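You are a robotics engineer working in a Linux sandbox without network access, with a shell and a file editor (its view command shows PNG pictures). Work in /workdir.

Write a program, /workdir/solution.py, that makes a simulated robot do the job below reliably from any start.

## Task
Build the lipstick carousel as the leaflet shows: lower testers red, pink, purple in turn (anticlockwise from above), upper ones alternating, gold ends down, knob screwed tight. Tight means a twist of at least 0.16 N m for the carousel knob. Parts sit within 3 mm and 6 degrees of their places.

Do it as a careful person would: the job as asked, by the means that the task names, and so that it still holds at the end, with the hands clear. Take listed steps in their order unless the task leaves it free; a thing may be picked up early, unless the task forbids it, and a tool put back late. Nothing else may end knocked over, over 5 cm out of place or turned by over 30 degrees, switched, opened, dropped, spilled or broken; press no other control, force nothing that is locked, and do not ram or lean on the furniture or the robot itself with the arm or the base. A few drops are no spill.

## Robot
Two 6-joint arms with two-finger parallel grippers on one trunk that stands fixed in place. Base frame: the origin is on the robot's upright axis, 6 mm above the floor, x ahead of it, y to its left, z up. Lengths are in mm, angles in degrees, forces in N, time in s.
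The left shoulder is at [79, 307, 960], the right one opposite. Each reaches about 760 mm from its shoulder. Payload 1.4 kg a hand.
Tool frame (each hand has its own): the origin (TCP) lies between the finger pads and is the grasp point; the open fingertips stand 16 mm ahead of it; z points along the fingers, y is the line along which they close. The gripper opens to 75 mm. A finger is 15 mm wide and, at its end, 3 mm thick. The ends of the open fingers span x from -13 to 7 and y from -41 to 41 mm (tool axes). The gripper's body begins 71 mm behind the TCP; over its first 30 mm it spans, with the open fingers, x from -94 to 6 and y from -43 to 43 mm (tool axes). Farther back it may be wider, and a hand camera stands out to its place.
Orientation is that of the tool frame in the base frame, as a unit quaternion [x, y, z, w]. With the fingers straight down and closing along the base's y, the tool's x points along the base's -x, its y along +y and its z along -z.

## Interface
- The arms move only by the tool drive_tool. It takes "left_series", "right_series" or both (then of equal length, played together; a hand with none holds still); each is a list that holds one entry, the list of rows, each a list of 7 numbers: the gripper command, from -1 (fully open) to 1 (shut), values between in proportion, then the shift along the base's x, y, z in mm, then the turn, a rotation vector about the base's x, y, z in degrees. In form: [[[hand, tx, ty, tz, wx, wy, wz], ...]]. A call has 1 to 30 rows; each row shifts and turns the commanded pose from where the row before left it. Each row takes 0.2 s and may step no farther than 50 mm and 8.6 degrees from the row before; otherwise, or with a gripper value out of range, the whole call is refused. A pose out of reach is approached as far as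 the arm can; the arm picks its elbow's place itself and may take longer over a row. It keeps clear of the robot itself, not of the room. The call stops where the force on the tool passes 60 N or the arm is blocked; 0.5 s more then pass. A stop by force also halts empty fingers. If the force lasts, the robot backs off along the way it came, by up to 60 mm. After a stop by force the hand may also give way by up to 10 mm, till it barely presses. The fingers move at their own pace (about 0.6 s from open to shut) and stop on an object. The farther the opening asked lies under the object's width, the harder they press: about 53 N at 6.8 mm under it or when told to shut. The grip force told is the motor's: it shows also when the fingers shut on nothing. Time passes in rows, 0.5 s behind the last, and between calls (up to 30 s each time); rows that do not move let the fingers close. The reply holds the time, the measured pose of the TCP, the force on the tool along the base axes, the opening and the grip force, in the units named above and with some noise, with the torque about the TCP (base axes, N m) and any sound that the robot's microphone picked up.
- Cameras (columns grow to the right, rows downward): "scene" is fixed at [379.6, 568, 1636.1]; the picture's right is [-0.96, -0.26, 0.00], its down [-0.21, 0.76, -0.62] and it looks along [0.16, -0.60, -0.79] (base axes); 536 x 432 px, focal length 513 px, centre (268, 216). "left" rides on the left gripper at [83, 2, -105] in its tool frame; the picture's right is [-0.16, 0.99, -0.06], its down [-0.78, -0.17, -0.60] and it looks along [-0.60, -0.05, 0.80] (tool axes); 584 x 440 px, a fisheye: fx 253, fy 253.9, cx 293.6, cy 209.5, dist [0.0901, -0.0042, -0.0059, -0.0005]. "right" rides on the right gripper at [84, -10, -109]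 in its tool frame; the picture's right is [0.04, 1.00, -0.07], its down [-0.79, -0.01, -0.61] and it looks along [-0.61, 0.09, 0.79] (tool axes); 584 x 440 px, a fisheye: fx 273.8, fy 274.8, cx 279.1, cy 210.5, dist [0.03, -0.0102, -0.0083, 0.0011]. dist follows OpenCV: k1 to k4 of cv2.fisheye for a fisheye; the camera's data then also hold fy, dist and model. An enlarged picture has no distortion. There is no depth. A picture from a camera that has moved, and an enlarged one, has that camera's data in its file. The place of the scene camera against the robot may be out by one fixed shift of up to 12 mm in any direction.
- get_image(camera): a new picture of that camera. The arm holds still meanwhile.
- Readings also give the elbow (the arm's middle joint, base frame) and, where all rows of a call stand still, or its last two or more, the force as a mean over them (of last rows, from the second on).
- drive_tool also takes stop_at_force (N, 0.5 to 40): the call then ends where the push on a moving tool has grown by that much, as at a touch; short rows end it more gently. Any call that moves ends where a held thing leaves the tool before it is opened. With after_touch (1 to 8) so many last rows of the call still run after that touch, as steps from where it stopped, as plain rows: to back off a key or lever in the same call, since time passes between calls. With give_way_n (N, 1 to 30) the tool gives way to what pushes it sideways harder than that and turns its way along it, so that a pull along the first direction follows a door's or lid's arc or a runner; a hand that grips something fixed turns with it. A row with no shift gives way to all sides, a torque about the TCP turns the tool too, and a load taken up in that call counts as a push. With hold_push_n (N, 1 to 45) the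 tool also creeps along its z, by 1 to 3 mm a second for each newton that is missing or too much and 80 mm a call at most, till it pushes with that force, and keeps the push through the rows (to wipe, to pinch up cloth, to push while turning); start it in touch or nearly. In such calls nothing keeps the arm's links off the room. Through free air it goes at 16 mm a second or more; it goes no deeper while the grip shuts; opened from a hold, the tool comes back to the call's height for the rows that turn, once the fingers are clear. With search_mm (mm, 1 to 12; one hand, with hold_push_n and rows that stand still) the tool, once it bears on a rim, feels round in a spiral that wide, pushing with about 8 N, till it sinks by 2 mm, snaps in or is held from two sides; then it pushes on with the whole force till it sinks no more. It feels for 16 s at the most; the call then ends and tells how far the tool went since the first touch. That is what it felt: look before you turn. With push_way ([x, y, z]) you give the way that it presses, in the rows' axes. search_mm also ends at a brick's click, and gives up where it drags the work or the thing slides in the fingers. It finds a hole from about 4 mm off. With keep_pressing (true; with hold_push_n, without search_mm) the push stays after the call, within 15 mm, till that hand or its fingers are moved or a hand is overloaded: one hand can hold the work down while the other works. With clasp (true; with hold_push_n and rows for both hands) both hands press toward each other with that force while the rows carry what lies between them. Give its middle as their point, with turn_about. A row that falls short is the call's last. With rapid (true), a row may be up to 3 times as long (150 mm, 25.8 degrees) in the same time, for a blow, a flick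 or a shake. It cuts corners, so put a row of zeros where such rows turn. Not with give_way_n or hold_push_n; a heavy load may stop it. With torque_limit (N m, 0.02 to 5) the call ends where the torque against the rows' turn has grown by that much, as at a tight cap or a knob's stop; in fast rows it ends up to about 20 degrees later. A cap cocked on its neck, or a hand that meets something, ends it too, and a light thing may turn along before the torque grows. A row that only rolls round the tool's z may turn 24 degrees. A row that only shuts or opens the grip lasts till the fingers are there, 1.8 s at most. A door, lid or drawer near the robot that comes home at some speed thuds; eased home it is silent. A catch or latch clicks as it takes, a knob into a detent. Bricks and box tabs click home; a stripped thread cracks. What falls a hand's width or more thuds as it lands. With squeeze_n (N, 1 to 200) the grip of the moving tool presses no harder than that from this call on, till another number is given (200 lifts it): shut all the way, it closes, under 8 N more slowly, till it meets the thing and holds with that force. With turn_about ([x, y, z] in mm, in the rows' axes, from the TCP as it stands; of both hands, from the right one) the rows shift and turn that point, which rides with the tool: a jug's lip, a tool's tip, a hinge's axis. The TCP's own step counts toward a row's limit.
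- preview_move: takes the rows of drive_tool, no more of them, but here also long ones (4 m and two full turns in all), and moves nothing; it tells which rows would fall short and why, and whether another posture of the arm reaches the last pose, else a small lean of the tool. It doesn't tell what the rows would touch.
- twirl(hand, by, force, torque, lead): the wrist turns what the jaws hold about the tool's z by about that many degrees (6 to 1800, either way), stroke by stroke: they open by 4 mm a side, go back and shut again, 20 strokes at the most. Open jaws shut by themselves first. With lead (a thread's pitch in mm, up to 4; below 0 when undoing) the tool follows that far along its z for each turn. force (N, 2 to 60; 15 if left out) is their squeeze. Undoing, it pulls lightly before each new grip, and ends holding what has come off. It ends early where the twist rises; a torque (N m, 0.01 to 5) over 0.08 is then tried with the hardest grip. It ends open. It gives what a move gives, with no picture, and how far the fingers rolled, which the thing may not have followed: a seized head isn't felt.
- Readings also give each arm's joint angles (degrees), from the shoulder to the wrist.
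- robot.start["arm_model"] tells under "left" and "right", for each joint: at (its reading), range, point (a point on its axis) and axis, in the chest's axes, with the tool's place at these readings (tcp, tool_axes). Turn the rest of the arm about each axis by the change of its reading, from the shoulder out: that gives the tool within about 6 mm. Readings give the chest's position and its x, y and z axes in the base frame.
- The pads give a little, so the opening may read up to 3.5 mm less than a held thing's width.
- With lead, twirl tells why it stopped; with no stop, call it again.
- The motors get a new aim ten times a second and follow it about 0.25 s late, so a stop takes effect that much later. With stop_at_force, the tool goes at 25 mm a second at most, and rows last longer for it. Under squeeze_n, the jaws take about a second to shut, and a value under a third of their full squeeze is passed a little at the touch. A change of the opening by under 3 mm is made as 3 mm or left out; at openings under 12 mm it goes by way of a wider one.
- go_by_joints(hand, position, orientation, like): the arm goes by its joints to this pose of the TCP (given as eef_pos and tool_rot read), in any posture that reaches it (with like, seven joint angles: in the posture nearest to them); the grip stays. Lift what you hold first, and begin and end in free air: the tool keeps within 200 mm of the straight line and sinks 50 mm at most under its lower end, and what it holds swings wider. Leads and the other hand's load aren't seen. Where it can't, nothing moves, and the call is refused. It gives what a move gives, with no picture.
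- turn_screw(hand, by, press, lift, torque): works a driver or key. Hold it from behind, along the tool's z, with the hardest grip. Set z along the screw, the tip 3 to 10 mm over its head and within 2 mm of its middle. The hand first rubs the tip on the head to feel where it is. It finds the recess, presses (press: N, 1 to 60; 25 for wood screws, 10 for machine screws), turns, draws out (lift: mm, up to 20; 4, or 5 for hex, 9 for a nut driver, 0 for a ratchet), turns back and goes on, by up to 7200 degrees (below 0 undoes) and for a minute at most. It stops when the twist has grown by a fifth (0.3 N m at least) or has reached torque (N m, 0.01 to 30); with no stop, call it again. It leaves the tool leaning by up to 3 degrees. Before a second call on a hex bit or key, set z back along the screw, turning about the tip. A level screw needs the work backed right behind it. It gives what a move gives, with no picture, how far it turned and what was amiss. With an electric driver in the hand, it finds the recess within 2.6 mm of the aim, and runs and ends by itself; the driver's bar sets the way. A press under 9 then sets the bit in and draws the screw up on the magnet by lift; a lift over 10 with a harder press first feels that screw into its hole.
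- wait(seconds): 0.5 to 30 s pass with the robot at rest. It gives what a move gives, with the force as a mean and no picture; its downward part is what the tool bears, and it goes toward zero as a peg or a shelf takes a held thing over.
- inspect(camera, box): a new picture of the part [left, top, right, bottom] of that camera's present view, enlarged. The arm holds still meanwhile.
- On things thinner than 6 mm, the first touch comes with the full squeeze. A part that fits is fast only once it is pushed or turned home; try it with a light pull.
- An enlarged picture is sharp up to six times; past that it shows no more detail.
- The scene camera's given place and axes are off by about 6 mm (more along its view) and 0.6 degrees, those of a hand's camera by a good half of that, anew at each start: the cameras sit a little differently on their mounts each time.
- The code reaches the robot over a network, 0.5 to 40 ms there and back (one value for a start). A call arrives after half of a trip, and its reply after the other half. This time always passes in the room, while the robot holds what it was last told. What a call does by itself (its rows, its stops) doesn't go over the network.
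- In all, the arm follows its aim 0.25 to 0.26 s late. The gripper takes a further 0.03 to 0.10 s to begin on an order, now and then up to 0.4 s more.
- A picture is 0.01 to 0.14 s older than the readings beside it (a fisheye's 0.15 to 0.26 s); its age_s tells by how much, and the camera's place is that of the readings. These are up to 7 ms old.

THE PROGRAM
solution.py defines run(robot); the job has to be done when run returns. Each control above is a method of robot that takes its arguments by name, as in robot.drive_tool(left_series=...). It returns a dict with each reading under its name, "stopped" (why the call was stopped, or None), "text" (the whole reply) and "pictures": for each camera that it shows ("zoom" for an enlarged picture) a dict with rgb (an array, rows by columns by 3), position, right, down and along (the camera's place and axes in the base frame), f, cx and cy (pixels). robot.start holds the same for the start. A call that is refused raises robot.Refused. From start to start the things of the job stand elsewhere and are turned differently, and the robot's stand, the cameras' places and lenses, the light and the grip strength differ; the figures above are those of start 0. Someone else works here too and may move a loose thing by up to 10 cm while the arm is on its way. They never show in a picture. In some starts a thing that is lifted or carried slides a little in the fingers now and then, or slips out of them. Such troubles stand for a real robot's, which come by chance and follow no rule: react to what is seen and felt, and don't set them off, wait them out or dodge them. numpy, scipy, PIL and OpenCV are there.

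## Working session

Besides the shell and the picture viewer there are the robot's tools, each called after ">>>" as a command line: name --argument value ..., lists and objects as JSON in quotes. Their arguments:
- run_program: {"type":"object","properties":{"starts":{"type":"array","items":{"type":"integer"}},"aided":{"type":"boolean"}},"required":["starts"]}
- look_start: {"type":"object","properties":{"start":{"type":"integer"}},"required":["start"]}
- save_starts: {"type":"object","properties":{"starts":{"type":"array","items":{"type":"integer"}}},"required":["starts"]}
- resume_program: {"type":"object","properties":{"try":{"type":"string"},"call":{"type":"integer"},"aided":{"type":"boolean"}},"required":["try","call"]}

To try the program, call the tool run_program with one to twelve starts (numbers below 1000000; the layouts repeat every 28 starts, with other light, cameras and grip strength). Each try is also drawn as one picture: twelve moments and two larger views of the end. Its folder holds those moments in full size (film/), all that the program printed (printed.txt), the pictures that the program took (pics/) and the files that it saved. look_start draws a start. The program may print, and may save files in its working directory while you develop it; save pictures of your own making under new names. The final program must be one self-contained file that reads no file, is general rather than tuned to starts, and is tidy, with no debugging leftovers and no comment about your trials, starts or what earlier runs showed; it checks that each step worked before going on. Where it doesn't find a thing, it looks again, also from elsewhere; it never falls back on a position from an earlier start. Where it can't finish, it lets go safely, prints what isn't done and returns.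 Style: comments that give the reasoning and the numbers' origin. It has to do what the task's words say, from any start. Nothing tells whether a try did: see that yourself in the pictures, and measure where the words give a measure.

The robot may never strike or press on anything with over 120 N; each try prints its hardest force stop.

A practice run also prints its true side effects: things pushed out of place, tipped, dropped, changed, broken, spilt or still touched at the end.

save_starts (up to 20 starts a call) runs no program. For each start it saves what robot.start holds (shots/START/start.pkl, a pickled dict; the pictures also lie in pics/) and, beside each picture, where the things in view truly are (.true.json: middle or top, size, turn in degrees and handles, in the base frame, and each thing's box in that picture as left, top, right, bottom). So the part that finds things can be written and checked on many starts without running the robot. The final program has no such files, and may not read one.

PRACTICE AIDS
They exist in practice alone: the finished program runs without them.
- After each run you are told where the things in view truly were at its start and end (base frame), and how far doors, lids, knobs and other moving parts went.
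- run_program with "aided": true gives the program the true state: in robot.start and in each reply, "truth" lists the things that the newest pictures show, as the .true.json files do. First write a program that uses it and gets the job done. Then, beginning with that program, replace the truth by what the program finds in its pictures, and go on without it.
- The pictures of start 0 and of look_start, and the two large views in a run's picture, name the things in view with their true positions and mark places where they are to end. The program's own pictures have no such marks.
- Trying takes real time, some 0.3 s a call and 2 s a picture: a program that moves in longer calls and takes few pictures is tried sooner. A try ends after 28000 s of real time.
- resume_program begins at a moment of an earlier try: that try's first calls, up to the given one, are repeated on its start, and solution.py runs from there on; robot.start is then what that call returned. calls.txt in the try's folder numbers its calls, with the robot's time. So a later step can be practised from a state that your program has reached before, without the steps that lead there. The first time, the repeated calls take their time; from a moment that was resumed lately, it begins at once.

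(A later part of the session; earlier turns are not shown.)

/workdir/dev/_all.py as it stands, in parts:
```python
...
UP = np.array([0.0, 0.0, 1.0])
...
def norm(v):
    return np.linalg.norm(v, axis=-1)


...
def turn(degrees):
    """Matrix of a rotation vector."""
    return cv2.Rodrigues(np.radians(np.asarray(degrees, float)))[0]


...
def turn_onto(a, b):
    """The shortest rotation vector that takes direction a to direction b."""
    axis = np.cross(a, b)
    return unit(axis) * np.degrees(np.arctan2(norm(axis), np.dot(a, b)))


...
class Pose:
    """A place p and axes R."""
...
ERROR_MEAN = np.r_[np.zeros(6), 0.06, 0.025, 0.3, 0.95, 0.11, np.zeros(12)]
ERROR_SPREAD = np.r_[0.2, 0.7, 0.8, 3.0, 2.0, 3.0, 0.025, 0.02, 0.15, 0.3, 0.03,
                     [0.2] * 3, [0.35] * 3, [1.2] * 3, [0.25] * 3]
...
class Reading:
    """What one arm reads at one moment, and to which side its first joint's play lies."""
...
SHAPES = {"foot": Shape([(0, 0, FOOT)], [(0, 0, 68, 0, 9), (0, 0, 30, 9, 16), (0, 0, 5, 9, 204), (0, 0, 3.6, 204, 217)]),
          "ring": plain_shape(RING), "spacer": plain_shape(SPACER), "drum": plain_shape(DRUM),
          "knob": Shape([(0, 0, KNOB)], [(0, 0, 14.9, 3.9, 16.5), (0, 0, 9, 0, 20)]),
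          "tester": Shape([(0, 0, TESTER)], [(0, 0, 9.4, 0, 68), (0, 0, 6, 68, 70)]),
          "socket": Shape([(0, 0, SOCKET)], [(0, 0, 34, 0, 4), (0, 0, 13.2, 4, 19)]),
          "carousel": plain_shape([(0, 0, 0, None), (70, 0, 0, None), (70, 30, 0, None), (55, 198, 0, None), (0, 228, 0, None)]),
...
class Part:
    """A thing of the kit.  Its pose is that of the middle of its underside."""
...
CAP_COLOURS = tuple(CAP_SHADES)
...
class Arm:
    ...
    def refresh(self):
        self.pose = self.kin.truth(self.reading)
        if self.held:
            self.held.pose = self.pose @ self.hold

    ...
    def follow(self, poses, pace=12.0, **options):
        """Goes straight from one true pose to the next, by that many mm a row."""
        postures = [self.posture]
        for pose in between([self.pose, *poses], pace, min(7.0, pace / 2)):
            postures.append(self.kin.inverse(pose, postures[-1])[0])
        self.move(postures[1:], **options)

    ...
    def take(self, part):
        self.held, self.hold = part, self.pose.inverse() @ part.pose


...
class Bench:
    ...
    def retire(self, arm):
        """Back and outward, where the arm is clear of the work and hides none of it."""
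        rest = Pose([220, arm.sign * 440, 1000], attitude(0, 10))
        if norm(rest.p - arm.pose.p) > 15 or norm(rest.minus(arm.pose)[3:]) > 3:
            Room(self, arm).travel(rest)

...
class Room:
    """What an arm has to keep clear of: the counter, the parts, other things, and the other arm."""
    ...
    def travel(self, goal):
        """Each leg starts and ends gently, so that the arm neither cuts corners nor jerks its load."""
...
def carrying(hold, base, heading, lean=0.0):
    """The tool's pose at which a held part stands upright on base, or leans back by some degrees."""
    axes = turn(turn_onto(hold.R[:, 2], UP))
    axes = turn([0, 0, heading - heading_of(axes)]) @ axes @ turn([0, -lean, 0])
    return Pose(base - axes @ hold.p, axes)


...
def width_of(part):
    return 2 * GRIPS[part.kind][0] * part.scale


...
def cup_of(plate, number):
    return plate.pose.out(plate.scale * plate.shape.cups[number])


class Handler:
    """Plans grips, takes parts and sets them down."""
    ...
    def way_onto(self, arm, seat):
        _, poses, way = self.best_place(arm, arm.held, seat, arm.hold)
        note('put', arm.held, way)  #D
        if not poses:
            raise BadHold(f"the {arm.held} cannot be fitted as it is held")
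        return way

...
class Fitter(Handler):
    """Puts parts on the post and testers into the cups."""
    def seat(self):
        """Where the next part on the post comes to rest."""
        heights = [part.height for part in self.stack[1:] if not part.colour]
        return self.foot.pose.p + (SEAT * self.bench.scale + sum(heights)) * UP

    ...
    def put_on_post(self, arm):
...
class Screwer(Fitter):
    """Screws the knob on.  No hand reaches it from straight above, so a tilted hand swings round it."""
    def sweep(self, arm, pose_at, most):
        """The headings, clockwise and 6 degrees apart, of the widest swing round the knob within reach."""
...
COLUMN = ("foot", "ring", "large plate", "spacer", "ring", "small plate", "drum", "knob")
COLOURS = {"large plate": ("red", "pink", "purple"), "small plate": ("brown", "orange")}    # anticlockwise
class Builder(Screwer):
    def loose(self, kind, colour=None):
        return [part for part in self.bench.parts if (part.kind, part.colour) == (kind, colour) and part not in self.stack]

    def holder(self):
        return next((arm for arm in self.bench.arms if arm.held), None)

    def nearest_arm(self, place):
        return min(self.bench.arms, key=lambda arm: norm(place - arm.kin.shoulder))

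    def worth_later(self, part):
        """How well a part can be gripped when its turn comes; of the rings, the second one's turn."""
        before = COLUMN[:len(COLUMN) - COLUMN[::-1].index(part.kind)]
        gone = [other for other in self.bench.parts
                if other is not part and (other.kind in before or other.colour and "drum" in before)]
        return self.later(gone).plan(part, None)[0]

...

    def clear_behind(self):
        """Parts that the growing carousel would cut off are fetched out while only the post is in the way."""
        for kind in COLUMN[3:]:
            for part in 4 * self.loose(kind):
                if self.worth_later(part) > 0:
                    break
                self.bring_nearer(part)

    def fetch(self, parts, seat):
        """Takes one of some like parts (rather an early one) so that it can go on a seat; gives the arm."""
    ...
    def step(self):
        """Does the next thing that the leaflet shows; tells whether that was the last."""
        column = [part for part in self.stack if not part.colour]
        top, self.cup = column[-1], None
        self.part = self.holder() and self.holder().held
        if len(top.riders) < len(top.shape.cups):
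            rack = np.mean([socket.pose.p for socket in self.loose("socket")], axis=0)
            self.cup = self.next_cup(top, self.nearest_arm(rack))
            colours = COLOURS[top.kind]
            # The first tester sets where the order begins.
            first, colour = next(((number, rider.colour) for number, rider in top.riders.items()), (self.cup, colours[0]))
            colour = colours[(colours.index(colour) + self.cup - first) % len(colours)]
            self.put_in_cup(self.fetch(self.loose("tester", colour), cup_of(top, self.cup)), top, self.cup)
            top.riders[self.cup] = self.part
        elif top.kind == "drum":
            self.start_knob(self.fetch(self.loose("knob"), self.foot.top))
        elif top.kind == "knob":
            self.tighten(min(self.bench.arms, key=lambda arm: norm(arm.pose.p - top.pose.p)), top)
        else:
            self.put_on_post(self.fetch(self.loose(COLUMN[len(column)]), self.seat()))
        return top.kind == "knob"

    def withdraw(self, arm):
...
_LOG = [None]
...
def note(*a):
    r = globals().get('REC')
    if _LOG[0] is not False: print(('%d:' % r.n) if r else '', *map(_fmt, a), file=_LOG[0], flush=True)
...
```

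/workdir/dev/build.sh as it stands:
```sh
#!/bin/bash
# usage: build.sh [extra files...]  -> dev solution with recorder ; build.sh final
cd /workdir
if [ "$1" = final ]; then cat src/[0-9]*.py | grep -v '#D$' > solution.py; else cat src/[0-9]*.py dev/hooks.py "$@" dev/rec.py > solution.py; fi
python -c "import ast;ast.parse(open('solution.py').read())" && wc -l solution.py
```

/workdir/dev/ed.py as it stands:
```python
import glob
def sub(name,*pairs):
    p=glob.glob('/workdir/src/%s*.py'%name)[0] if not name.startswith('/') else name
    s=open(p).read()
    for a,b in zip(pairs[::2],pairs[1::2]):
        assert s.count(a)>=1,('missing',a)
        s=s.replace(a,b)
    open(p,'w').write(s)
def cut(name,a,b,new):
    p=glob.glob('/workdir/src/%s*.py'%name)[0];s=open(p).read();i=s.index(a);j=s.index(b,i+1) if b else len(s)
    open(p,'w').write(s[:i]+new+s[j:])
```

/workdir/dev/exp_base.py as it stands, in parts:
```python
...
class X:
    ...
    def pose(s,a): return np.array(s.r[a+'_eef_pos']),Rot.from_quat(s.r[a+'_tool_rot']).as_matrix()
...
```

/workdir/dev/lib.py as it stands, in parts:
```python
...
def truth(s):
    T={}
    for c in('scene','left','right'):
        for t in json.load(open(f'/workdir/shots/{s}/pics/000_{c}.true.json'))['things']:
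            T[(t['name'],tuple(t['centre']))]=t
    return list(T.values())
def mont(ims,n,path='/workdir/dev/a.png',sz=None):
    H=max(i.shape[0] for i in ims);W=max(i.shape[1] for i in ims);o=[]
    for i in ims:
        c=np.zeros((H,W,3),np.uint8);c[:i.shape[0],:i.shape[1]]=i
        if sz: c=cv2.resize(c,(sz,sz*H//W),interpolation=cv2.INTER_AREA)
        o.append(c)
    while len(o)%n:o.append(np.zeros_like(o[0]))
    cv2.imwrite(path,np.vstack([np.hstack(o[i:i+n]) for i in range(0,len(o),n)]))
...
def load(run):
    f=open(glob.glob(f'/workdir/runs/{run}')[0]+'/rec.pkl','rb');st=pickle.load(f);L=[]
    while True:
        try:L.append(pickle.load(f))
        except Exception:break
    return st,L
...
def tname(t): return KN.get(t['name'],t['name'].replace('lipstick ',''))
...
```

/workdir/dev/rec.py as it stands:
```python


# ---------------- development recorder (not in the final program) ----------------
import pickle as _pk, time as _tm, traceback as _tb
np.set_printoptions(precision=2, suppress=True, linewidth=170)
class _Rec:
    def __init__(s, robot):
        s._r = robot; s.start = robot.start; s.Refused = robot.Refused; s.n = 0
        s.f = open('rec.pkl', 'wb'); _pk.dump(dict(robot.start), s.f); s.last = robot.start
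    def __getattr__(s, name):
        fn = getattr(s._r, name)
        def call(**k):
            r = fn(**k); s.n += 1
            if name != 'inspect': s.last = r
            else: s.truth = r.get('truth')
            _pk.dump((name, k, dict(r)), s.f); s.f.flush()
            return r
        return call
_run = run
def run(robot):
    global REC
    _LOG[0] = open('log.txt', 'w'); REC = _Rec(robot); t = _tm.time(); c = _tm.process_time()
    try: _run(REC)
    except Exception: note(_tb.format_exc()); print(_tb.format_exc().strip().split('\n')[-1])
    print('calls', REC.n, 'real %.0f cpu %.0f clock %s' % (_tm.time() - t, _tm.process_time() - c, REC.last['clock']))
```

```bash
cd /workdir && python - <<'P'
import sys;sys.path.insert(0,'dev')
from ed import *
sub('90',
'''        return [part for part in self.bench.parts if (part.kind, part.colour) == (kind, colour) and part not in self.stack]
''','''        """The parts of a kind that are not yet mounted, the nearest first."""
        parts = [part for part in self.bench.parts if (part.kind, part.colour) == (kind, colour) and part not in self.stack]
        return sorted(parts, key=lambda part: norm(part.pose.p - self.nearest_arm(part.pose.p).kin.shoulder))
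''',
'''    def clear_behind(self):
''','''    def first_rings(self):
        """A ring that the carousel would cut off later goes on first."""
        rings = self.loose("ring")
        return [ring for ring in rings if not self.side and self.worth_later(ring) <= 0] or rings

    def clear_behind(self):
''',
'''        else:
            self.put_on_post(self.fetch(self.loose(COLUMN[len(column)]), self.seat()))
''','''        elif top is self.foot:
            self.put_on_post(self.holder() or self.fetch(self.first_rings(), self.seat()))
        else:
            if len(column) == 2 and not self.holder():
                self.clear_behind()
            self.put_on_post(self.fetch(self.loose(COLUMN[len(column)]), self.seat()))
''')
P
cat > dev/t32.py <<'P'
# dry run of the planning over all layouts from the saved truth: t32.py seed layouts...
from lib import *
S._LOG[0]=False
KNOBS=json.load(open('/workdir/dev/knobs.json'))
def bench_of(s,seed):
    class R: start=pickle.load(open(f'/workdir/shots/{s}/start.pkl','rb'))
    B=Bench(R());T=truth(s);f=[t for t in T if tname(t)=='foot'][0];B.scale=f['size'][2]/217.6*.995;B.table=f['centre'][2]-f['size'][2]/2
    for t in T:
        n=tname(t).split();k,c=('tester',n[0]) if n[-1]=='tester' else (tname(t),None)
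        if k not in SHAPES: continue
        p=Part(k,Pose([*t['centre'][:2],B.table+4*bool(c)],turn([0,0,t['yaw']])),B.scale,c);B.parts.append(p)
        if c:B.parts.append(Part('socket',Pose([*t['centre'][:2],B.table]),B.scale))
        if k=='foot':B.foot=p
    if not any(p.kind=='knob' for p in B.parts): B.parts.append(Part('knob',Pose([*KNOBS[str(s)],B.table]),B.scale))
    rng=np.random.default_rng(seed*100+s)
    for a in B.arms:
        if seed: a.kin.errors=ERROR_MEAN+ERROR_SPREAD*rng.normal(size=len(ERROR_MEAN)).clip(-1.8,1.8)
        a.refresh()
    B.ground=Delaunay([p.pose.p[:2] for p in B.parts]);return B
def move(self,postures,free=True,**o):
    self.reading=Reading(np.array(postures[-1]),0.0,self.opening);self.refresh()
def set_fingers(self,opening,**o):
    self.grip=1-2*opening/75;self.reading=Reading(self.reading.joints,0.0,opening)
def close_on(self,arm,part,offset,sight,squeeze):
    set_fingers(arm,width_of(part));arm.take(part)
Arm.move=move;Arm.set_fingers=set_fingers;Arm.bear=lambda s,p,f,**o:s.follow(p[-1:])
Handler.sight_loose=lambda *a:None;Handler.close_on=close_on
def enter(self,arm,target,mouth,depth,heading):
    Room(self.bench,arm).travel(carrying(arm.hold,mouth+15*UP,heading));arm.follow([carrying(arm.hold,mouth-depth*UP,heading)]);return mouth
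Fitter.enter=enter
def verify(self,arm,part,seat): part.pose=Pose(seat,turn(turn_onto(part.axis,UP))@part.pose.R);self.stack.append(part)
Fitter.verify=verify;Fitter.sight_plate=lambda *a:None
def start_knob(self,arm):
    self.way_onto(arm,self.foot.top);k=arm.held
    h=self.sweep(arm,lambda heading:carrying(arm.hold,self.foot.top,heading),54);S.note('KNOB',arm.side,np.ptp(h));arm.held=None;k.pose=Pose(self.foot.top);self.stack.append(k)
Screwer.start_knob=start_knob;Screwer.tighten=lambda *a:None
if __name__=='__main__':
  for s in map(int,sys.argv[2:]):
    B=bench_of(s,int(sys.argv[1]));b=Builder(B);o=[];t0=time.time()
    # the truth lists at most 16 things: fill up the testers
    need=[c for c in 2*CAP_COLOURS]
    for p in B.parts:
        if p.colour: need.remove(p.colour)
    def nt(*a):
        if a[0]=='plan' and a[3]<1.0 and sys._getframe(2).f_code.co_name!='worth_later': o.append('%s r%d w%.1f'%(a[1],norm((a[2]-b.nearest_arm(a[2]).kin.shoulder)[:2]),a[3]))
        if a[0]=='drag': o.append('DRAG %s w%.1f %s'%(a[1],a[2],a[3] and a[3][2][:2].round()))
        if a[0]=='set down': o.append('SET %s %s'%(a[1],a[2].p[:2].round()))
        if a[0]=='KNOB': o.append('knob %s %d'%a[1:])
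    S.note=nt
    for a in B.arms:B.retire(a)
    try:
        while True:
            top=[p for p in b.stack if not p.colour][-1]
            if len(top.riders)<len(top.shape.cups) and (need or len(sys.argv)>8):
                for i in range(len(top.shape.cups)):
                    q=[x for x in B.parts if x.colour in COLOURS[top.kind] and x not in b.stack] or [Part('tester',top.pose,B.scale,'red')]
                    if q[0] not in B.parts:B.parts.append(q[0])
                    q[0].pose=Pose(cup_of(top,i));b.stack.append(q[0]);top.riders[i]=q[0]
                continue
            k=COLUMN[min(7,len([p for p in b.stack if not p.colour]))]
            if not b.loose(k) and top.kind!='knob' and len(top.riders)==len(top.shape.cups):
                p=Part(k,Pose(b.seat()),B.scale);B.parts.append(p);b.stack.append(p);o.append('(no %s)'%k);continue
            if b.step():break
    except Trouble as e: o.append('FAIL %s'%e)
    print(s,'%ds'%(time.time()-t0),' | '.join(o),flush=True)
P
cd dev && (timeout 550 python t32.py 0 $(seq 0 13) > /tmp/o1 2>&1 & timeout 550 python t32.py 0 $(seq 14 27) > /tmp/o2 2>&1; wait; cat /tmp/o1 /tmp/o2)
```

```text
0 5s knob right 108
1 5s knob right 72
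2 7s knob r725 w-20.0 | DRAG knob w5.4 [-54.  -9.] | knob right 108
3 5s knob right 72
4 5s knob right 108
5 8s ring r713 w-20.0 | ring r713 w-20.0 | DRAG ring w4.5 [-71.  36.] | knob right 96
6 5s knob right 60
7 5s knob right 108
8 5s knob right 108
9 6s ring r741 w-20.0 | ring r741 w-20.0 | DRAG ring w4.4 [-73.  32.] | knob right 60
10 6s ring r707 w-20.0 | ring r707 w-20.0 | DRAG ring w5.5 [-37.  40.] | knob right 108
11 5s knob right 108
12 5s knob right 108
13 3s (no ring) | knob right 108
14 4s knob right 108
15 5s knob right 96
16 7s SET drum [ 656. -129.] | knob right 60
17 6s ring r718 w-20.0 | ring r718 w-20.0 | DRAG ring w5.5 [-39.  39.] | knob right 48
18 5s knob right 108
19 5s knob right 84
20 6s knob right 84
21 5s knob right 84
22 4s knob right 60
23 6s ring r529 w-0.3 | knob right 96
24 7s knob r747 w-20.0 | DRAG knob w2.7 [-41. -69.] | (no ring) | knob right 84
25 5s knob right 108
26 7s SET drum [530. 378.] | knob right 84
27 5s knob right 96
```

```bash
cd /workdir/dev && for sd in 1 2; do (timeout 550 python t32.py $sd $(seq 0 27) > /tmp/o$sd 2>&1 &) ; done; sleep 200; grep -hE 'FAIL|w-|Error|SET' /tmp/o1 /tmp/o2; cd .. && dev/build.sh
```

```text
2 7s knob r725 w-20.0 | DRAG knob w5.4 [-54.  -9.] | knob right 108
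5 8s ring r713 w-20.0 | ring r713 w-20.0 | DRAG ring w4.5 [-71.  36.] | knob right 108
9 6s ring r741 w-20.0 | ring r741 w-20.0 | DRAG ring w4.1 [-53.  60.] | knob right 60
10 6s ring r707 w-20.0 | ring r707 w-20.0 | DRAG ring w5.5 [-37.  40.] | knob right 108
16 12s drum r738 w-20.0 | DRAG drum w1.7 [-30.   2.] | SET drum [ 656. -128.] | knob right 60
17 7s ring r718 w-20.0 | ring r718 w-20.0 | DRAG ring w5.5 [-39.  39.] | knob right 48
23 6s ring r529 w-0.3 | knob right 96
24 13s knob r747 w-20.0 | DRAG knob w0.4 [-19. -78.] | knob r713 w-20.0 | DRAG knob w5.5 [-46. -30.] | (no ring) | knob right 84
26 9s SET drum [530. 378.] | knob right 84
2 7s knob r725 w-20.0 | DRAG knob w5.2 [-66. -45.] | knob right 108
5 8s ring r713 w-20.0 | ring r713 w-20.0 | DRAG ring w4.5 [-71.  36.] | knob right 96
9 6s ring r741 w-20.0 | ring r741 w-20.0 | DRAG ring w4.1 [-53.  60.] | knob right 60
10 7s ring r707 w-20.0 | ring r707 w-20.0 | DRAG ring w5.5 [-37.  40.] | knob right 102
16 12s drum r738 w-20.0 | DRAG drum w1.7 [-30.   2.] | SET drum [ 656. -128.] | knob right 60
17 7s ring r718 w-20.0 | ring r718 w-20.0 | DRAG ring w5.5 [-39.  39.] | knob right 48
19 9s knob r712 w-20.0 | DRAG knob w5.5 [-53. -13.] | knob right 84
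23 6s ring r529 w-0.3 | knob right 96
24 13s knob r747 w-20.0 | DRAG knob w0.4 [-19. -78.] | knob r713 w-20.0 | DRAG knob w5.5 [-46. -30.] | (no ring) | knob right 84
26 12s SET drum [530. 378.] | knob r699 w-20.0 | DRAG knob w5.2 [-30.   5.] | knob right 60
2384 solution.py
```

>>> run_program --starts '[56,58,61,72]' --aided true

```text
start 56: the program ran to its end; ended at 9 s after 5 calls; force stops 1, the hardest at 64 N; side effects: none; picture: runs/022_start56/film.png
truly, at the start (base frame, mm): carousel foot middle [533.0, -36.0, 845.0], turned -87.0 degrees; thrust ring middle [674.0, -44.0, 739.0], turned -90.0 degrees; thrust ring middle [703.0, 241.0, 739.0], turned -109.0 degrees; large carousel plate middle [478.0, 149.0, 753.0], turned -77.0 degrees; spacer tube middle [457.0, 265.0, 760.0], turned -95.0 degrees; small carousel plate middle [627.0, 168.0, 753.0], turned -82.0 degrees; sign drum middle [635.0, -180.0, 758.0], turned -122.0 degrees; red lipstick tester middle [410.0, -289.0, 774.0], turned 86.0 degrees; pink lipstick tester middle [466.0, -258.0, 774.0], turned -71.0 degrees; purple lipstick tester middle [441.0, -164.0, 774.0], turned 49.0 degrees; red lipstick tester middle [487.0, -175.0, 774.0], turned -133.0 degrees; pink lipstick tester middle [431.0, -205.0, 774.0], turned -39.0 degrees; purple lipstick tester middle [445.0, -342.0, 774.0], turned -148.0 degrees; orange lipstick tester middle [476.0, -217.0, 774.0], turned -49.0 degrees; brown lipstick tester middle [420.0, -247.0, 774.0], turned 110.0 degrees; orange lipstick tester middle [399.0, -330.0, 774.0], turned 44.0 degrees
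truly, at the end (base frame, mm): carousel foot middle [533.0, -36.0, 845.0], turned -87.0 degrees; thrust ring middle [674.0, -44.0, 739.0], turned -90.0 degrees; thrust ring middle [703.0, 241.0, 739.0], turned -109.0 degrees; large carousel plate middle [478.0, 149.0, 753.0], turned -77.0 degrees; spacer tube middle [457.0, 265.0, 760.0], turned -95.0 degrees; small carousel plate middle [627.0, 168.0, 753.0], turned -82.0 degrees; sign drum middle [635.0, -180.0, 758.0], turned -122.0 degrees; red lipstick tester middle [410.0, -289.0, 774.0], turned 86.0 degrees; pink lipstick tester middle [466.0, -258.0, 774.0], turned -71.0 degrees; purple lipstick tester middle [441.0, -164.0, 774.0], turned 49.0 degrees; red lipstick tester middle [487.0, -175.0, 774.0], turned -133.0 degrees; pink lipstick tester middle [431.0, -205.0, 774.0], turned -39.0 degrees; purple lipstick tester middle [445.0, -342.0, 774.0], turned -148.0 degrees; orange lipstick tester middle [476.0, -217.0, 774.0], turned -49.0 degrees; brown lipstick tester middle [420.0, -247.0, 774.0], turned 110.0 degrees; orange lipstick tester middle [399.0, -330.0, 774.0], turned 44.0 degrees
Not finished, for the left arm stopped: stopped in row 5 (left hand): the force on the tool passed its limit at 64 N (the readings are from after the stop); the commanded pose is now the measured one. Still to do: everything.
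calls 5 real 5 cpu 0 clock 8.6

start 58: the program crashed; ended at 60 s after 42 calls; force stops 0; side effects: none; picture: runs/022_start58/film.png
truly, at the start (base frame, mm): carousel foot middle [503.0, 19.0, 848.0], turned -93.0 degrees; thrust ring middle [667.0, 116.0, 751.0], turned -97.0 degrees; thrust ring middle [613.0, 353.0, 751.0], turned -111.0 degrees; large carousel plate middle [468.0, 250.0, 764.0], turned -94.0 degrees; spacer tube middle [528.0, 338.0, 770.0], turned -60.0 degrees; small carousel plate middle [620.0, 257.0, 764.0], turned -70.0 degrees; sign drum middle [636.0, -178.0, 768.0], turned -78.0 degrees; red lipstick tester middle [446.0, -219.0, 783.0], turned -154.0 degrees; pink lipstick tester middle [493.0, -186.0, 783.0], turned 86.0 degrees; purple lipstick tester middle [461.0, -103.0, 783.0], turned 140.0 degrees; red lipstick tester middle [504.0, -108.0, 783.0], turned -50.0 degrees; pink lipstick tester middle [456.0, -141.0, 783.0], turned -81.0 degrees; purple lipstick tester middle [483.0, -263.0, 783.0], turned 169.0 degrees; orange lipstick tester middle [499.0, -147.0, 783.0], turned 123.0 degrees; brown lipstick tester middle [451.0, -180.0, 783.0], turned 27.0 degrees; orange lipstick tester middle [440.0, -257.0, 783.0], turned 31.0 degrees
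truly, at the end (base frame, mm): carousel foot middle [503.0, 19.0, 848.0], turned -93.0 degrees; thrust ring middle [667.0, 116.0, 751.0], turned -97.0 degrees; thrust ring middle [613.0, 353.0, 751.0], turned -111.0 degrees; large carousel plate middle [468.0, 250.0, 764.0], turned -94.0 degrees; spacer tube middle [528.0, 338.0, 770.0], turned -60.0 degrees; small carousel plate middle [620.0, 257.0, 764.0], turned -70.0 degrees; sign drum middle [636.0, -178.0, 768.0], turned -78.0 degrees; red lipstick tester middle [446.0, -219.0, 783.0], turned -154.0 degrees; pink lipstick tester middle [493.0, -186.0, 783.0], turned 86.0 degrees; purple lipstick tester middle [461.0, -103.0, 783.0], turned 140.0 degrees; red lipstick tester middle [504.0, -108.0, 783.0], turned -50.0 degrees; pink lipstick tester middle [456.0, -141.0, 783.0], turned -81.0 degrees; purple lipstick tester middle [483.0, -263.0, 783.0], turned 169.0 degrees; orange lipstick tester middle [499.0, -147.0, 783.0], turned 123.0 degrees; brown lipstick tester middle [451.0, -180.0, 783.0], turned 27.0 degrees; orange lipstick tester middle [440.0, -257.0, 783.0], turned 31.0 degrees
KeyError: 'clock'
Traceback (most recent call last):
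  File "solution.py", line 2384, in run
    print('calls', REC.n, 'real %.0f cpu %.0f clock %s' % (_tm.time() - t, _tm.process_time() - c, REC.last['clock']))
                                                                                                   ~~~~~~~~^^^^^^^^^
KeyError: 'clock'

start 61: the program crashed; ended at 59 s after 42 calls; force stops 0; side effects: none; picture: runs/022_start61/film.png
truly, at the start (base frame, mm): carousel foot middle [571.0, -84.0, 851.0], turned -95.0 degrees; thrust ring middle [722.0, -33.0, 740.0], turned -85.0 degrees; thrust ring middle [624.0, 302.0, 740.0], turned -124.0 degrees; large carousel plate middle [639.0, 171.0, 754.0], turned -107.0 degrees; spacer tube middle [495.0, 301.0, 762.0], turned -138.0 degrees; small carousel plate middle [468.0, 151.0, 754.0], turned -102.0 degrees; sign drum middle [730.0, -111.0, 760.0], turned -74.0 degrees; red lipstick tester middle [465.0, -344.0, 776.0], turned -57.0 degrees; pink lipstick tester middle [492.0, -283.0, 776.0], turned -147.0 degrees; purple lipstick tester middle [412.0, -221.0, 776.0], turned -168.0 degrees; red lipstick tester middle [457.0, -202.0, 776.0], turned -125.0 degrees; pink lipstick tester middle [430.0, -262.0, 776.0], turned -106.0 degrees; purple lipstick tester middle [528.0, -365.0, 776.0], turned -79.0 degrees; orange lipstick tester middle [475.0, -242.0, 776.0], turned 16.0 degrees; brown lipstick tester middle [448.0, -303.0, 776.0], turned -41.0 degrees; orange lipstick tester middle [483.0, -385.0, 776.0], turned 65.0 degrees
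truly, at the end (base frame, mm): carousel foot middle [571.0, -84.0, 851.0], turned -95.0 degrees; thrust ring middle [722.0, -33.0, 740.0], turned -85.0 degrees; thrust ring middle [624.0, 302.0, 740.0], turned -124.0 degrees; large carousel plate middle [639.0, 171.0, 754.0], turned -107.0 degrees; spacer tube middle [495.0, 301.0, 762.0], turned -138.0 degrees; small carousel plate middle [468.0, 151.0, 754.0], turned -102.0 degrees; sign drum middle [730.0, -111.0, 760.0], turned -74.0 degrees; red lipstick tester middle [465.0, -344.0, 776.0], turned -57.0 degrees; pink lipstick tester middle [492.0, -283.0, 776.0], turned -147.0 degrees; purple lipstick tester middle [412.0, -221.0, 776.0], turned -168.0 degrees; red lipstick tester middle [457.0, -202.0, 776.0], turned -125.0 degrees; pink lipstick tester middle [430.0, -262.0, 776.0], turned -106.0 degrees; purple lipstick tester middle [528.0, -365.0, 776.0], turned -79.0 degrees; orange lipstick tester middle [475.0, -242.0, 776.0], turned 16.0 degrees; brown lipstick tester middle [448.0, -303.0, 776.0], turned -41.0 degrees; orange lipstick tester middle [483.0, -385.0, 776.0], turned 65.0 degrees
KeyError: 'clock'
Traceback (most recent call last):
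  File "solution.py", line 2384, in run
    print('calls', REC.n, 'real %.0f cpu %.0f clock %s' % (_tm.time() - t, _tm.process_time() - c, REC.last['clock']))
                                                                                                   ~~~~~~~~^^^^^^^^^
KeyError: 'clock'

start 72: the program crashed; ended at 170 s after 120 calls; force stops 0; side effects: none; picture: runs/022_start72/film.png
truly, at the start (base frame, mm): carousel foot middle [581.0, -19.0, 844.0], turned -68.0 degrees; thrust ring middle [608.0, 96.0, 736.0], turned -64.0 degrees; thrust ring middle [661.0, 366.0, 736.0], turned -115.0 degrees; large carousel plate middle [629.0, 215.0, 750.0], turned -84.0 degrees; spacer tube middle [506.0, 350.0, 757.0], turned -87.0 degrees; small carousel plate middle [478.0, 154.0, 750.0], turned -102.0 degrees; sign drum middle [747.0, -30.0, 755.0], turned -143.0 degrees; red lipstick tester middle [504.0, -295.0, 772.0], turned -28.0 degrees; pink lipstick tester middle [550.0, -250.0, 772.0], turned -152.0 degrees; purple lipstick tester middle [500.0, -165.0, 772.0], turned -130.0 degrees; red lipstick tester middle [547.0, -163.0, 772.0], turned 26.0 degrees; pink lipstick tester middle [501.0, -208.0, 772.0], turned -89.0 degrees; purple lipstick tester middle [552.0, -337.0, 772.0], turned -45.0 degrees; orange lipstick tester middle [549.0, -207.0, 772.0], turned -134.0 degrees; brown lipstick tester middle [502.0, -251.0, 772.0], turned -48.0 degrees; orange lipstick tester middle [505.0, -338.0, 772.0], turned 110.0 degrees
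truly, at the end (base frame, mm): carousel foot middle [581.0, -19.0, 844.0], turned -68.0 degrees; thrust ring middle [608.0, 96.0, 736.0], turned -64.0 degrees; thrust ring middle [661.0, 366.0, 736.0], turned -115.0 degrees; large carousel plate middle [629.0, 215.0, 750.0], turned -84.0 degrees; spacer tube middle [506.0, 350.0, 757.0], turned -87.0 degrees; small carousel plate middle [478.0, 154.0, 750.0], turned -102.0 degrees; sign drum middle [747.0, -30.0, 755.0], turned -143.0 degrees; red lipstick tester middle [504.0, -295.0, 772.0], turned -28.0 degrees; pink lipstick tester middle [550.0, -250.0, 772.0], turned -152.0 degrees; purple lipstick tester middle [500.0, -165.0, 772.0], turned -130.0 degrees; red lipstick tester middle [547.0, -163.0, 772.0], turned 26.0 degrees; pink lipstick tester middle [501.0, -208.0, 772.0], turned -89.0 degrees; purple lipstick tester middle [552.0, -337.0, 772.0], turned -45.0 degrees; orange lipstick tester middle [549.0, -207.0, 772.0], turned -134.0 degrees; brown lipstick tester middle [502.0, -251.0, 772.0], turned -48.0 degrees; orange lipstick tester middle [505.0, -338.0, 772.0], turned 110.0 degrees
Looking again, for something was moved while the arms looked round.
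Looking again, for something was moved while the arms looked round.
KeyError: 'clock'
Traceback (most recent call last):
  File "solution.py", line 2384, in run
    print('calls', REC.n, 'real %.0f cpu %.0f clock %s' % (_tm.time() - t, _tm.process_time() - c, REC.last['clock']))
                                                                                                   ~~~~~~~~^^^^^^^^^
KeyError: 'clock'
```

```bash
cd /workdir && cat runs/022_start56/log.txt | cut -c1-250; for s in 58 61 72; do grep -E "overview" runs/022_start$s/log.txt; tail -12 runs/022_start$s/log.txt | cut -c1-200; done
```

```text
1:   move left 6 <[ 300.7  443.5 1030.2] h1.7 t28.1> miss [-4.98 0.10 4.39 13.41 6.19 -8.22] F [33.10 -13.10 17.30] op 75.00
2:   move right 10 <[ 220.8 -440.4 1000.6] h-0.2 t10.0> miss [-0.19 -0.10 0.20 0.04 -0.24 -0.35] F [0.50 0.00 -0.20] op 75.00
4: STOP left stopped in row 5 (left hand): the force on the tool passed its limit at 64 N (the readings are from after the stop); the commanded pose is now the measured one <[ 311.   464.3 1023. ] h3.8 t30.5> [0.50 -0.30 -0.30]
5:   move left 8 <[ 302.5  461.1 1021.1] h2.1 t28.8> miss [-3.40 -0.12 1.99 17.83 4.70 -6.12] F [30.40 -6.30 8.40] op 75.00
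42: overview change 0.06
         ~~~~^^^^^
  File "solution.py", line 2295, in run
    builder.build()
    ~~~~~~~~~~~~~^^
  File "solution.py", line 2268, in build
    checkpoint(self)  #D
    ~~~~~~~~~~^^^^^^
  File "solution.py", line 2354, in checkpoint
    note('CHECKPOINT', r.last['clock'])
                       ~~~~~~^^^^^^^^^
KeyError: 'clock'

42: overview change 0.04
         ~~~~^^^^^
  File "solution.py", line 2295, in run
    builder.build()
    ~~~~~~~~~~~~~^^
  File "solution.py", line 2268, in build
    checkpoint(self)  #D
    ~~~~~~~~~~^^^^^^
  File "solution.py", line 2354, in checkpoint
    note('CHECKPOINT', r.last['clock'])
                       ~~~~~~^^^^^^^^^
KeyError: 'clock'

42: overview change 0.37
81: overview change 0.21
120: overview change 0.30
         ~~~~^^^^^
  File "solution.py", line 2295, in run
    builder.build()
    ~~~~~~~~~~~~~^^
  File "solution.py", line 2268, in build
    checkpoint(self)  #D
    ~~~~~~~~~~^^^^^^
  File "solution.py", line 2354, in checkpoint
    note('CHECKPOINT', r.last['clock'])
                       ~~~~~~^^^^^^^^^
KeyError: 'clock'
```

View /workdir/runs/022_start56/film.png

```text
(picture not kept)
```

```bash
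cd /workdir && ls runs/022_start56 runs/022_start56/pics runs/022_start56/film; cat runs/022_start56/calls.txt | cut -c1-300; cd dev; python - <<'P'
from lib import *
st,L=load('022_start56')
for k,v in st.items():
    if k not in('pictures','arm_model','truth','text'):print(k,v)
for n,k,r in L:
    if n=='drive_tool':
        print(k); print({a:b for a,b in r.items() if a.startswith('left')})
mont([st['pictures'][c]['rgb'][:,:,::-1] for c in('left','right','scene')],3)
P
```

```text
runs/022_start56:
calls.txt
film
film.png
log.txt
pics
printed.txt
rec.pkl
solution.py

runs/022_start56/film:
00_0s.png
01_0s.png
02_0s.png
03_5s.png
04_5s.png
05_5s.png
06_5s.png
07_5s.png
08_5s.png
09_9s.png
10_9s.png
11_9s.png

runs/022_start56/pics:
000_left.json
000_left.png
000_right.json
000_right.png
000_scene.json
000_scene.png
003_scene.json
003_scene.png
1 2.0 s drive_tool
2 4.7 s drive_tool
3 4.7 s get_image
4 6.3 s drive_tool
5 8.6 s drive_tool
stopped None
clock 0.0
left_eef_pos [293.6, 410.4, 958.2]
left_tool_rot [0.0, 1.0, 0.006, -0.002]
left_ft_force [0.3, 0.1, -0.4]
left_torque [0.0, 0.0, 0.01]
left_opening 75.0
left_grasp_force 0.2
left_joint angles [-21.3, 6.1, 0.0, 103.2, 70.7, 90.7, -21.3]
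left_elbow [105.1, 316.9, 1223.0]
right_eef_pos [321.1, -278.2, 1013.8]
right_tool_rot [0.0, 1.0, 0.001, -0.007]
right_ft_force [1.0, 0.1, 0.3]
right_torque [-0.02, 0.06, -0.02]
right_opening 75.0
right_grasp_force 0.0
right_joint angles [4.0, 8.5, 0.0, 87.9, 84.4, 89.8, 4.0]
right_elbow [118.9, -296.0, 1221.1]
chest position [0.1, 0.1, 960.0]
chest axes [[1.0, 0.0, 0.0], [0.0, 1.0, 0.0], [0.0, 0.0, 1.0]]
{'left_series': [[[-1.0, -6.8358, 2.9206, 4.3592, -0.3851, -0.6365, 0.0854], [-1.0, -12.9705, 7.588, 8.8648, -0.4209, -1.7677, 0.0408], [-1.0, -18.1666, 8.3981, 10.9969, -0.2634, -2.4772, 0.0148], [-1.0, -18.3557, 6.1378, 9.7154, 0.1033, -2.512, -0.0244], [-1.0, -13.3559, 3.0957, 6.307, 0.3101, -1.8371, -0.0376], [-1.0, -4.8417, 0.8468, 2.1401, 0.1631, -0.6684, -0.0172], [-1.0, 0.0, 0.0, 0.0, 0.0, -0.0, -0.0]]]}
{'left_eef_pos': [302.5, 444.4, 1030.1], 'left_tool_rot': [-0.009, 0.97, 0.029, 0.241], 'left_ft_force': [33.1, -13.1, 17.3], 'left_torque': [1.0, 4.69, 1.68], 'left_opening': 75.0, 'left_grasp_force': 0.0, 'left_joint angles': [-33.4, -12.2, 0.0, 105.4, 61.2, 78.1, -29.7], 'left_elbow': [30.1, 280.1, 1217.8], "left joints allow a turn about the tool's z of": [80.0, -170.0]}
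{'right_series': [[[-1.0, -1.3246, -5.9926, 0.9117, 0.3128, -0.6288, -0.0829], [-1.0, -3.6802, -14.7602, -0.0656, 0.401, -0.629, -0.0251], [-1.0, -7.1455, -22.1254, -0.4328, 0.4929, -1.0568, -0.0319], [-1.0, -11.2461, -26.2112, -1.0993, 0.3781, -1.4376, -0.0302], [-1.0, -15.028, -26.6523, -1.9048, 0.0841, -1.6839, -0.0247], [-1.0, -17.2877, -23.927, -2.5806, -0.2817, -1.7205, -0.0203], [-1.0, -17.1597, -19.1366, -2.8655, -0.5721, -1.5322, -0.0187], [-1.0, -14.4499, -13.5003, -2.6099, -0.6668, -1.1711, -0.0176], [-1.0, -9.5851, -7.8783, -1.822, -0.5254, -0.7194, -0.0136], [-1.0, -3.3495, -2.5721, -0.6531, -0.1983, -0.2407, -0.0052], [-1.0, 0.0, 0.0, 0.0, 0.0, 0.0, -0.0]]]}
{'left_eef_pos': [302.8, 444.7, 1030.1], 'left_tool_rot': [-0.009, 0.97, 0.03, 0.241], 'left_ft_force': [31.5, -12.2, 17.3], 'left_torque': [0.87, 4.55, 1.55], 'left_opening': 75.0, 'left_grasp_force': 0.0, 'left_joint angles': [-33.4, -12.2, 0.0, 105.5, 61.1, 78.1, -29.7], 'left_elbow': [30.1, 280.1, 1217.8]}
{'left_series': [[[-1.0, 0.0575, 0.206, -1.4112, -0.0566, 0.4964, -0.0522], [-1.0, -11.1046, 0.3684, -6.0572, -0.353, 2.7087, -0.0053], [-1.0, -16.2695, -0.1023, -7.6958, -0.612, 3.8693, -0.1116], [-1.0, -18.3582, -1.028, -6.4224, -0.7214, 4.0843, -0.2573], [-1.0, -16.5469, -1.5915, -4.7355, -0.8069, 3.6465, -0.3428], [-1.0, -11.4102, -1.4479, -2.6926, -0.6482, 2.5004, -0.2954], [-1.0, -4.0583, -0.582, -0.8454, -0.2494, 0.8872, -0.1164], [-1.0, 0.0, 0.0, 0.0, 0.0, 0.0, 0.0]]]}
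{'left_eef_pos': [312.8, 465.4, 1023.0], 'left_tool_rot': [-0.019, 0.964, 0.059, 0.259], 'left_ft_force': [0.5, -0.3, -0.3], 'left_torque': [0.03, -0.04, -0.01], 'left_opening': 75.0, 'left_grasp_force': 0.0, 'left_joint angles': [-34.9, -11.4, 0.0, 107.4, 54.9, 79.4, -29.9], 'left_elbow': [33.1, 282.0, 1219.0], "left joints allow a turn about the tool's z of": [90.0, -160.0]}
{'left_series': [[[-1.0, -5.5893, -0.7443, -1.5313, -0.077, 0.9972, 0.0202], [-1.0, -9.9755, -2.1245, -3.3051, -0.4758, 2.1594, -0.1445], [-1.0, -14.8634, -3.4232, -5.1749, -0.8923, 3.3721, -0.2814], [-1.0, -17.6268, -4.5645, -4.9959, -1.163, 3.9443, -0.4304], [-1.0, -17.6436, -5.0869, -3.7805, -1.2881, 3.9016, -0.5313], [-1.0, -14.9053, -4.6813, -2.2461, -1.1938, 3.2691, -0.5245], [-1.0, -9.905, -3.2981, -1.0096, -0.8512, 2.1625, -0.3861], [-1.0, -3.4644, -1.188, -0.2613, -0.3093, 0.7549, -0.142], [-1.0, 0.0, 0.0, 0.0, 0.0, -0.0, 0.0]]]}
{'left_eef_pos': [304.3, 462.1, 1021.1], 'left_tool_rot': [-0.006, 0.968, 0.057, 0.245], 'left_ft_force': [30.4, -6.3, 8.4], 'left_torque': [0.38, 3.17, 1.45], 'left_opening': 75.0, 'left_grasp_force': 0.0, 'left_joint angles': [-35.0, -12.0, 0.0, 107.8, 56.8, 79.6, -31.8], 'left_elbow': [31.9, 280.2, 1217.9], "left joints allow a turn about the tool's z of": [80.0, -170.0]}
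```

View /workdir/dev/a.png

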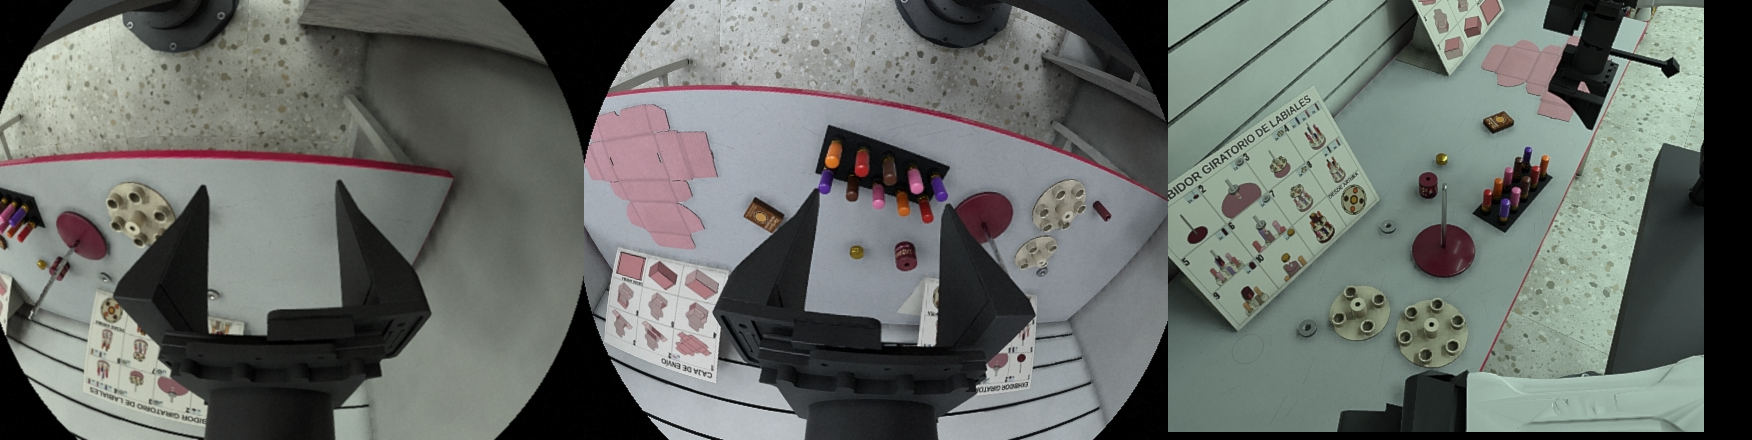

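```bash
cd /workdir/dev; python - <<'P'
from lib import *
ims=[];ims2=[]
for s in range(28):
    st=pickle.load(open(f'/workdir/shots/{s}/start.pkl','rb'))
    print(s,st['left_eef_pos'],st['right_eef_pos'],np.array(st['pictures']['scene']['position']).round())
    for c,o in(('left',ims),('right',ims2)):
        im=(255*(st['pictures'][c]['rgb'][:,:,::-1]/255)**.7).astype(np.uint8).copy();cv2.putText(im,str(s),(5,40),0,1.5,(0,255,255),3);o.append(im)
mont(ims,6,sz=330);mont(ims2,6,'/workdir/dev/b.png',sz=330)
P
```

```text
0 [293.8, 410.4, 958.4] [213.6, -501.8, 1021.5] [ 380.  568. 1636.]
1 [309.2, 125.0, 998.0] [253.0, -475.4, 973.1] [ 224.  203. 1884.]
2 [274.8, 441.1, 968.4] [244.5, -481.4, 969.0] [ 290. -871. 1894.]
3 [289.7, 415.9, 966.2] [224.2, -503.1, 967.4] [ 167. -518. 1694.]
4 [286.4, 425.4, 968.7] [230.0, -497.2, 968.1] [ 309. -807. 1475.]
5 [297.5, 406.6, 959.1] [215.2, -513.4, 960.4] [ 318.  129. 1843.]
6 [275.0, 447.5, 972.7] [249.2, -479.6, 1002.3] [ 399. -603. 1688.]
7 [270.3, 25.6, 970.8] [290.7, -265.8, 1029.8] [ 374.  524. 1552.]
8 [300.2, 399.0, 965.4] [208.4, -516.5, 1004.1] [ 377.  490. 1738.]
9 [283.0, 427.1, 958.4] [235.9, -496.6, 961.3] [ 136. -889. 1860.]
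10 [285.0, 424.2, 954.7] [319.5, -229.8, 1012.4] [-120. -904. 2140.]
11 [320.6, 91.2, 960.8] [228.3, -501.9, 958.8] [ 291. -740. 1540.]
12 [295.5, 413.1, 1001.5] [217.5, -505.2, 1014.0] [ 132. -172. 1809.]
13 [297.0, 406.2, 963.7] [322.4, -299.7, 987.1] [-593. -727. 1987.]
14 [282.2, 430.7, 963.3] [235.9, -490.9, 1012.2] [ 202. -579. 1666.]
15 [273.3, 443.4, 968.7] [278.4, -184.2, 1031.5] [ -30. -836. 1565.]
16 [286.3, 429.1, 954.9] [310.1, -243.4, 992.4] [  65. -909. 1623.]
17 [290.1, 422.2, 1010.2] [341.9, -259.5, 974.9] [ 325.  164. 1818.]
18 [285.0, 424.5, 956.5] [232.5, -500.6, 957.5] [ 269. -649. 1637.]
19 [280.0, 435.4, 964.6] [240.0, -488.4, 985.9] [  66. -502. 1664.]
20 [310.9, 124.2, 1006.1] [250.8, -479.0, 984.3] [ 498. -709. 1588.]
21 [291.0, 415.2, 968.8] [222.8, -505.3, 968.4] [ -211. -1780.  2114.]
22 [324.3, 76.0, 955.3] [225.9, -502.8, 984.0] [ 140. -557. 1650.]
23 [279.7, 435.1, 961.4] [239.5, -486.6, 1001.2] [ 202. -688. 1558.]
24 [294.0, 412.0, 956.4] [306.6, -248.2, 957.4] [ -144. -1053.  1987.]
25 [302.3, 394.7, 964.8] [278.7, -278.8, 1030.4] [  45.  302. 1669.]
26 [310.2, 121.2, 956.1] [244.2, -484.0, 1012.1] [ 268.  -20. 1854.]
27 [262.3, 82.8, 1017.8] [235.6, -493.2, 1006.9] [ 298.  484. 1638.]
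```

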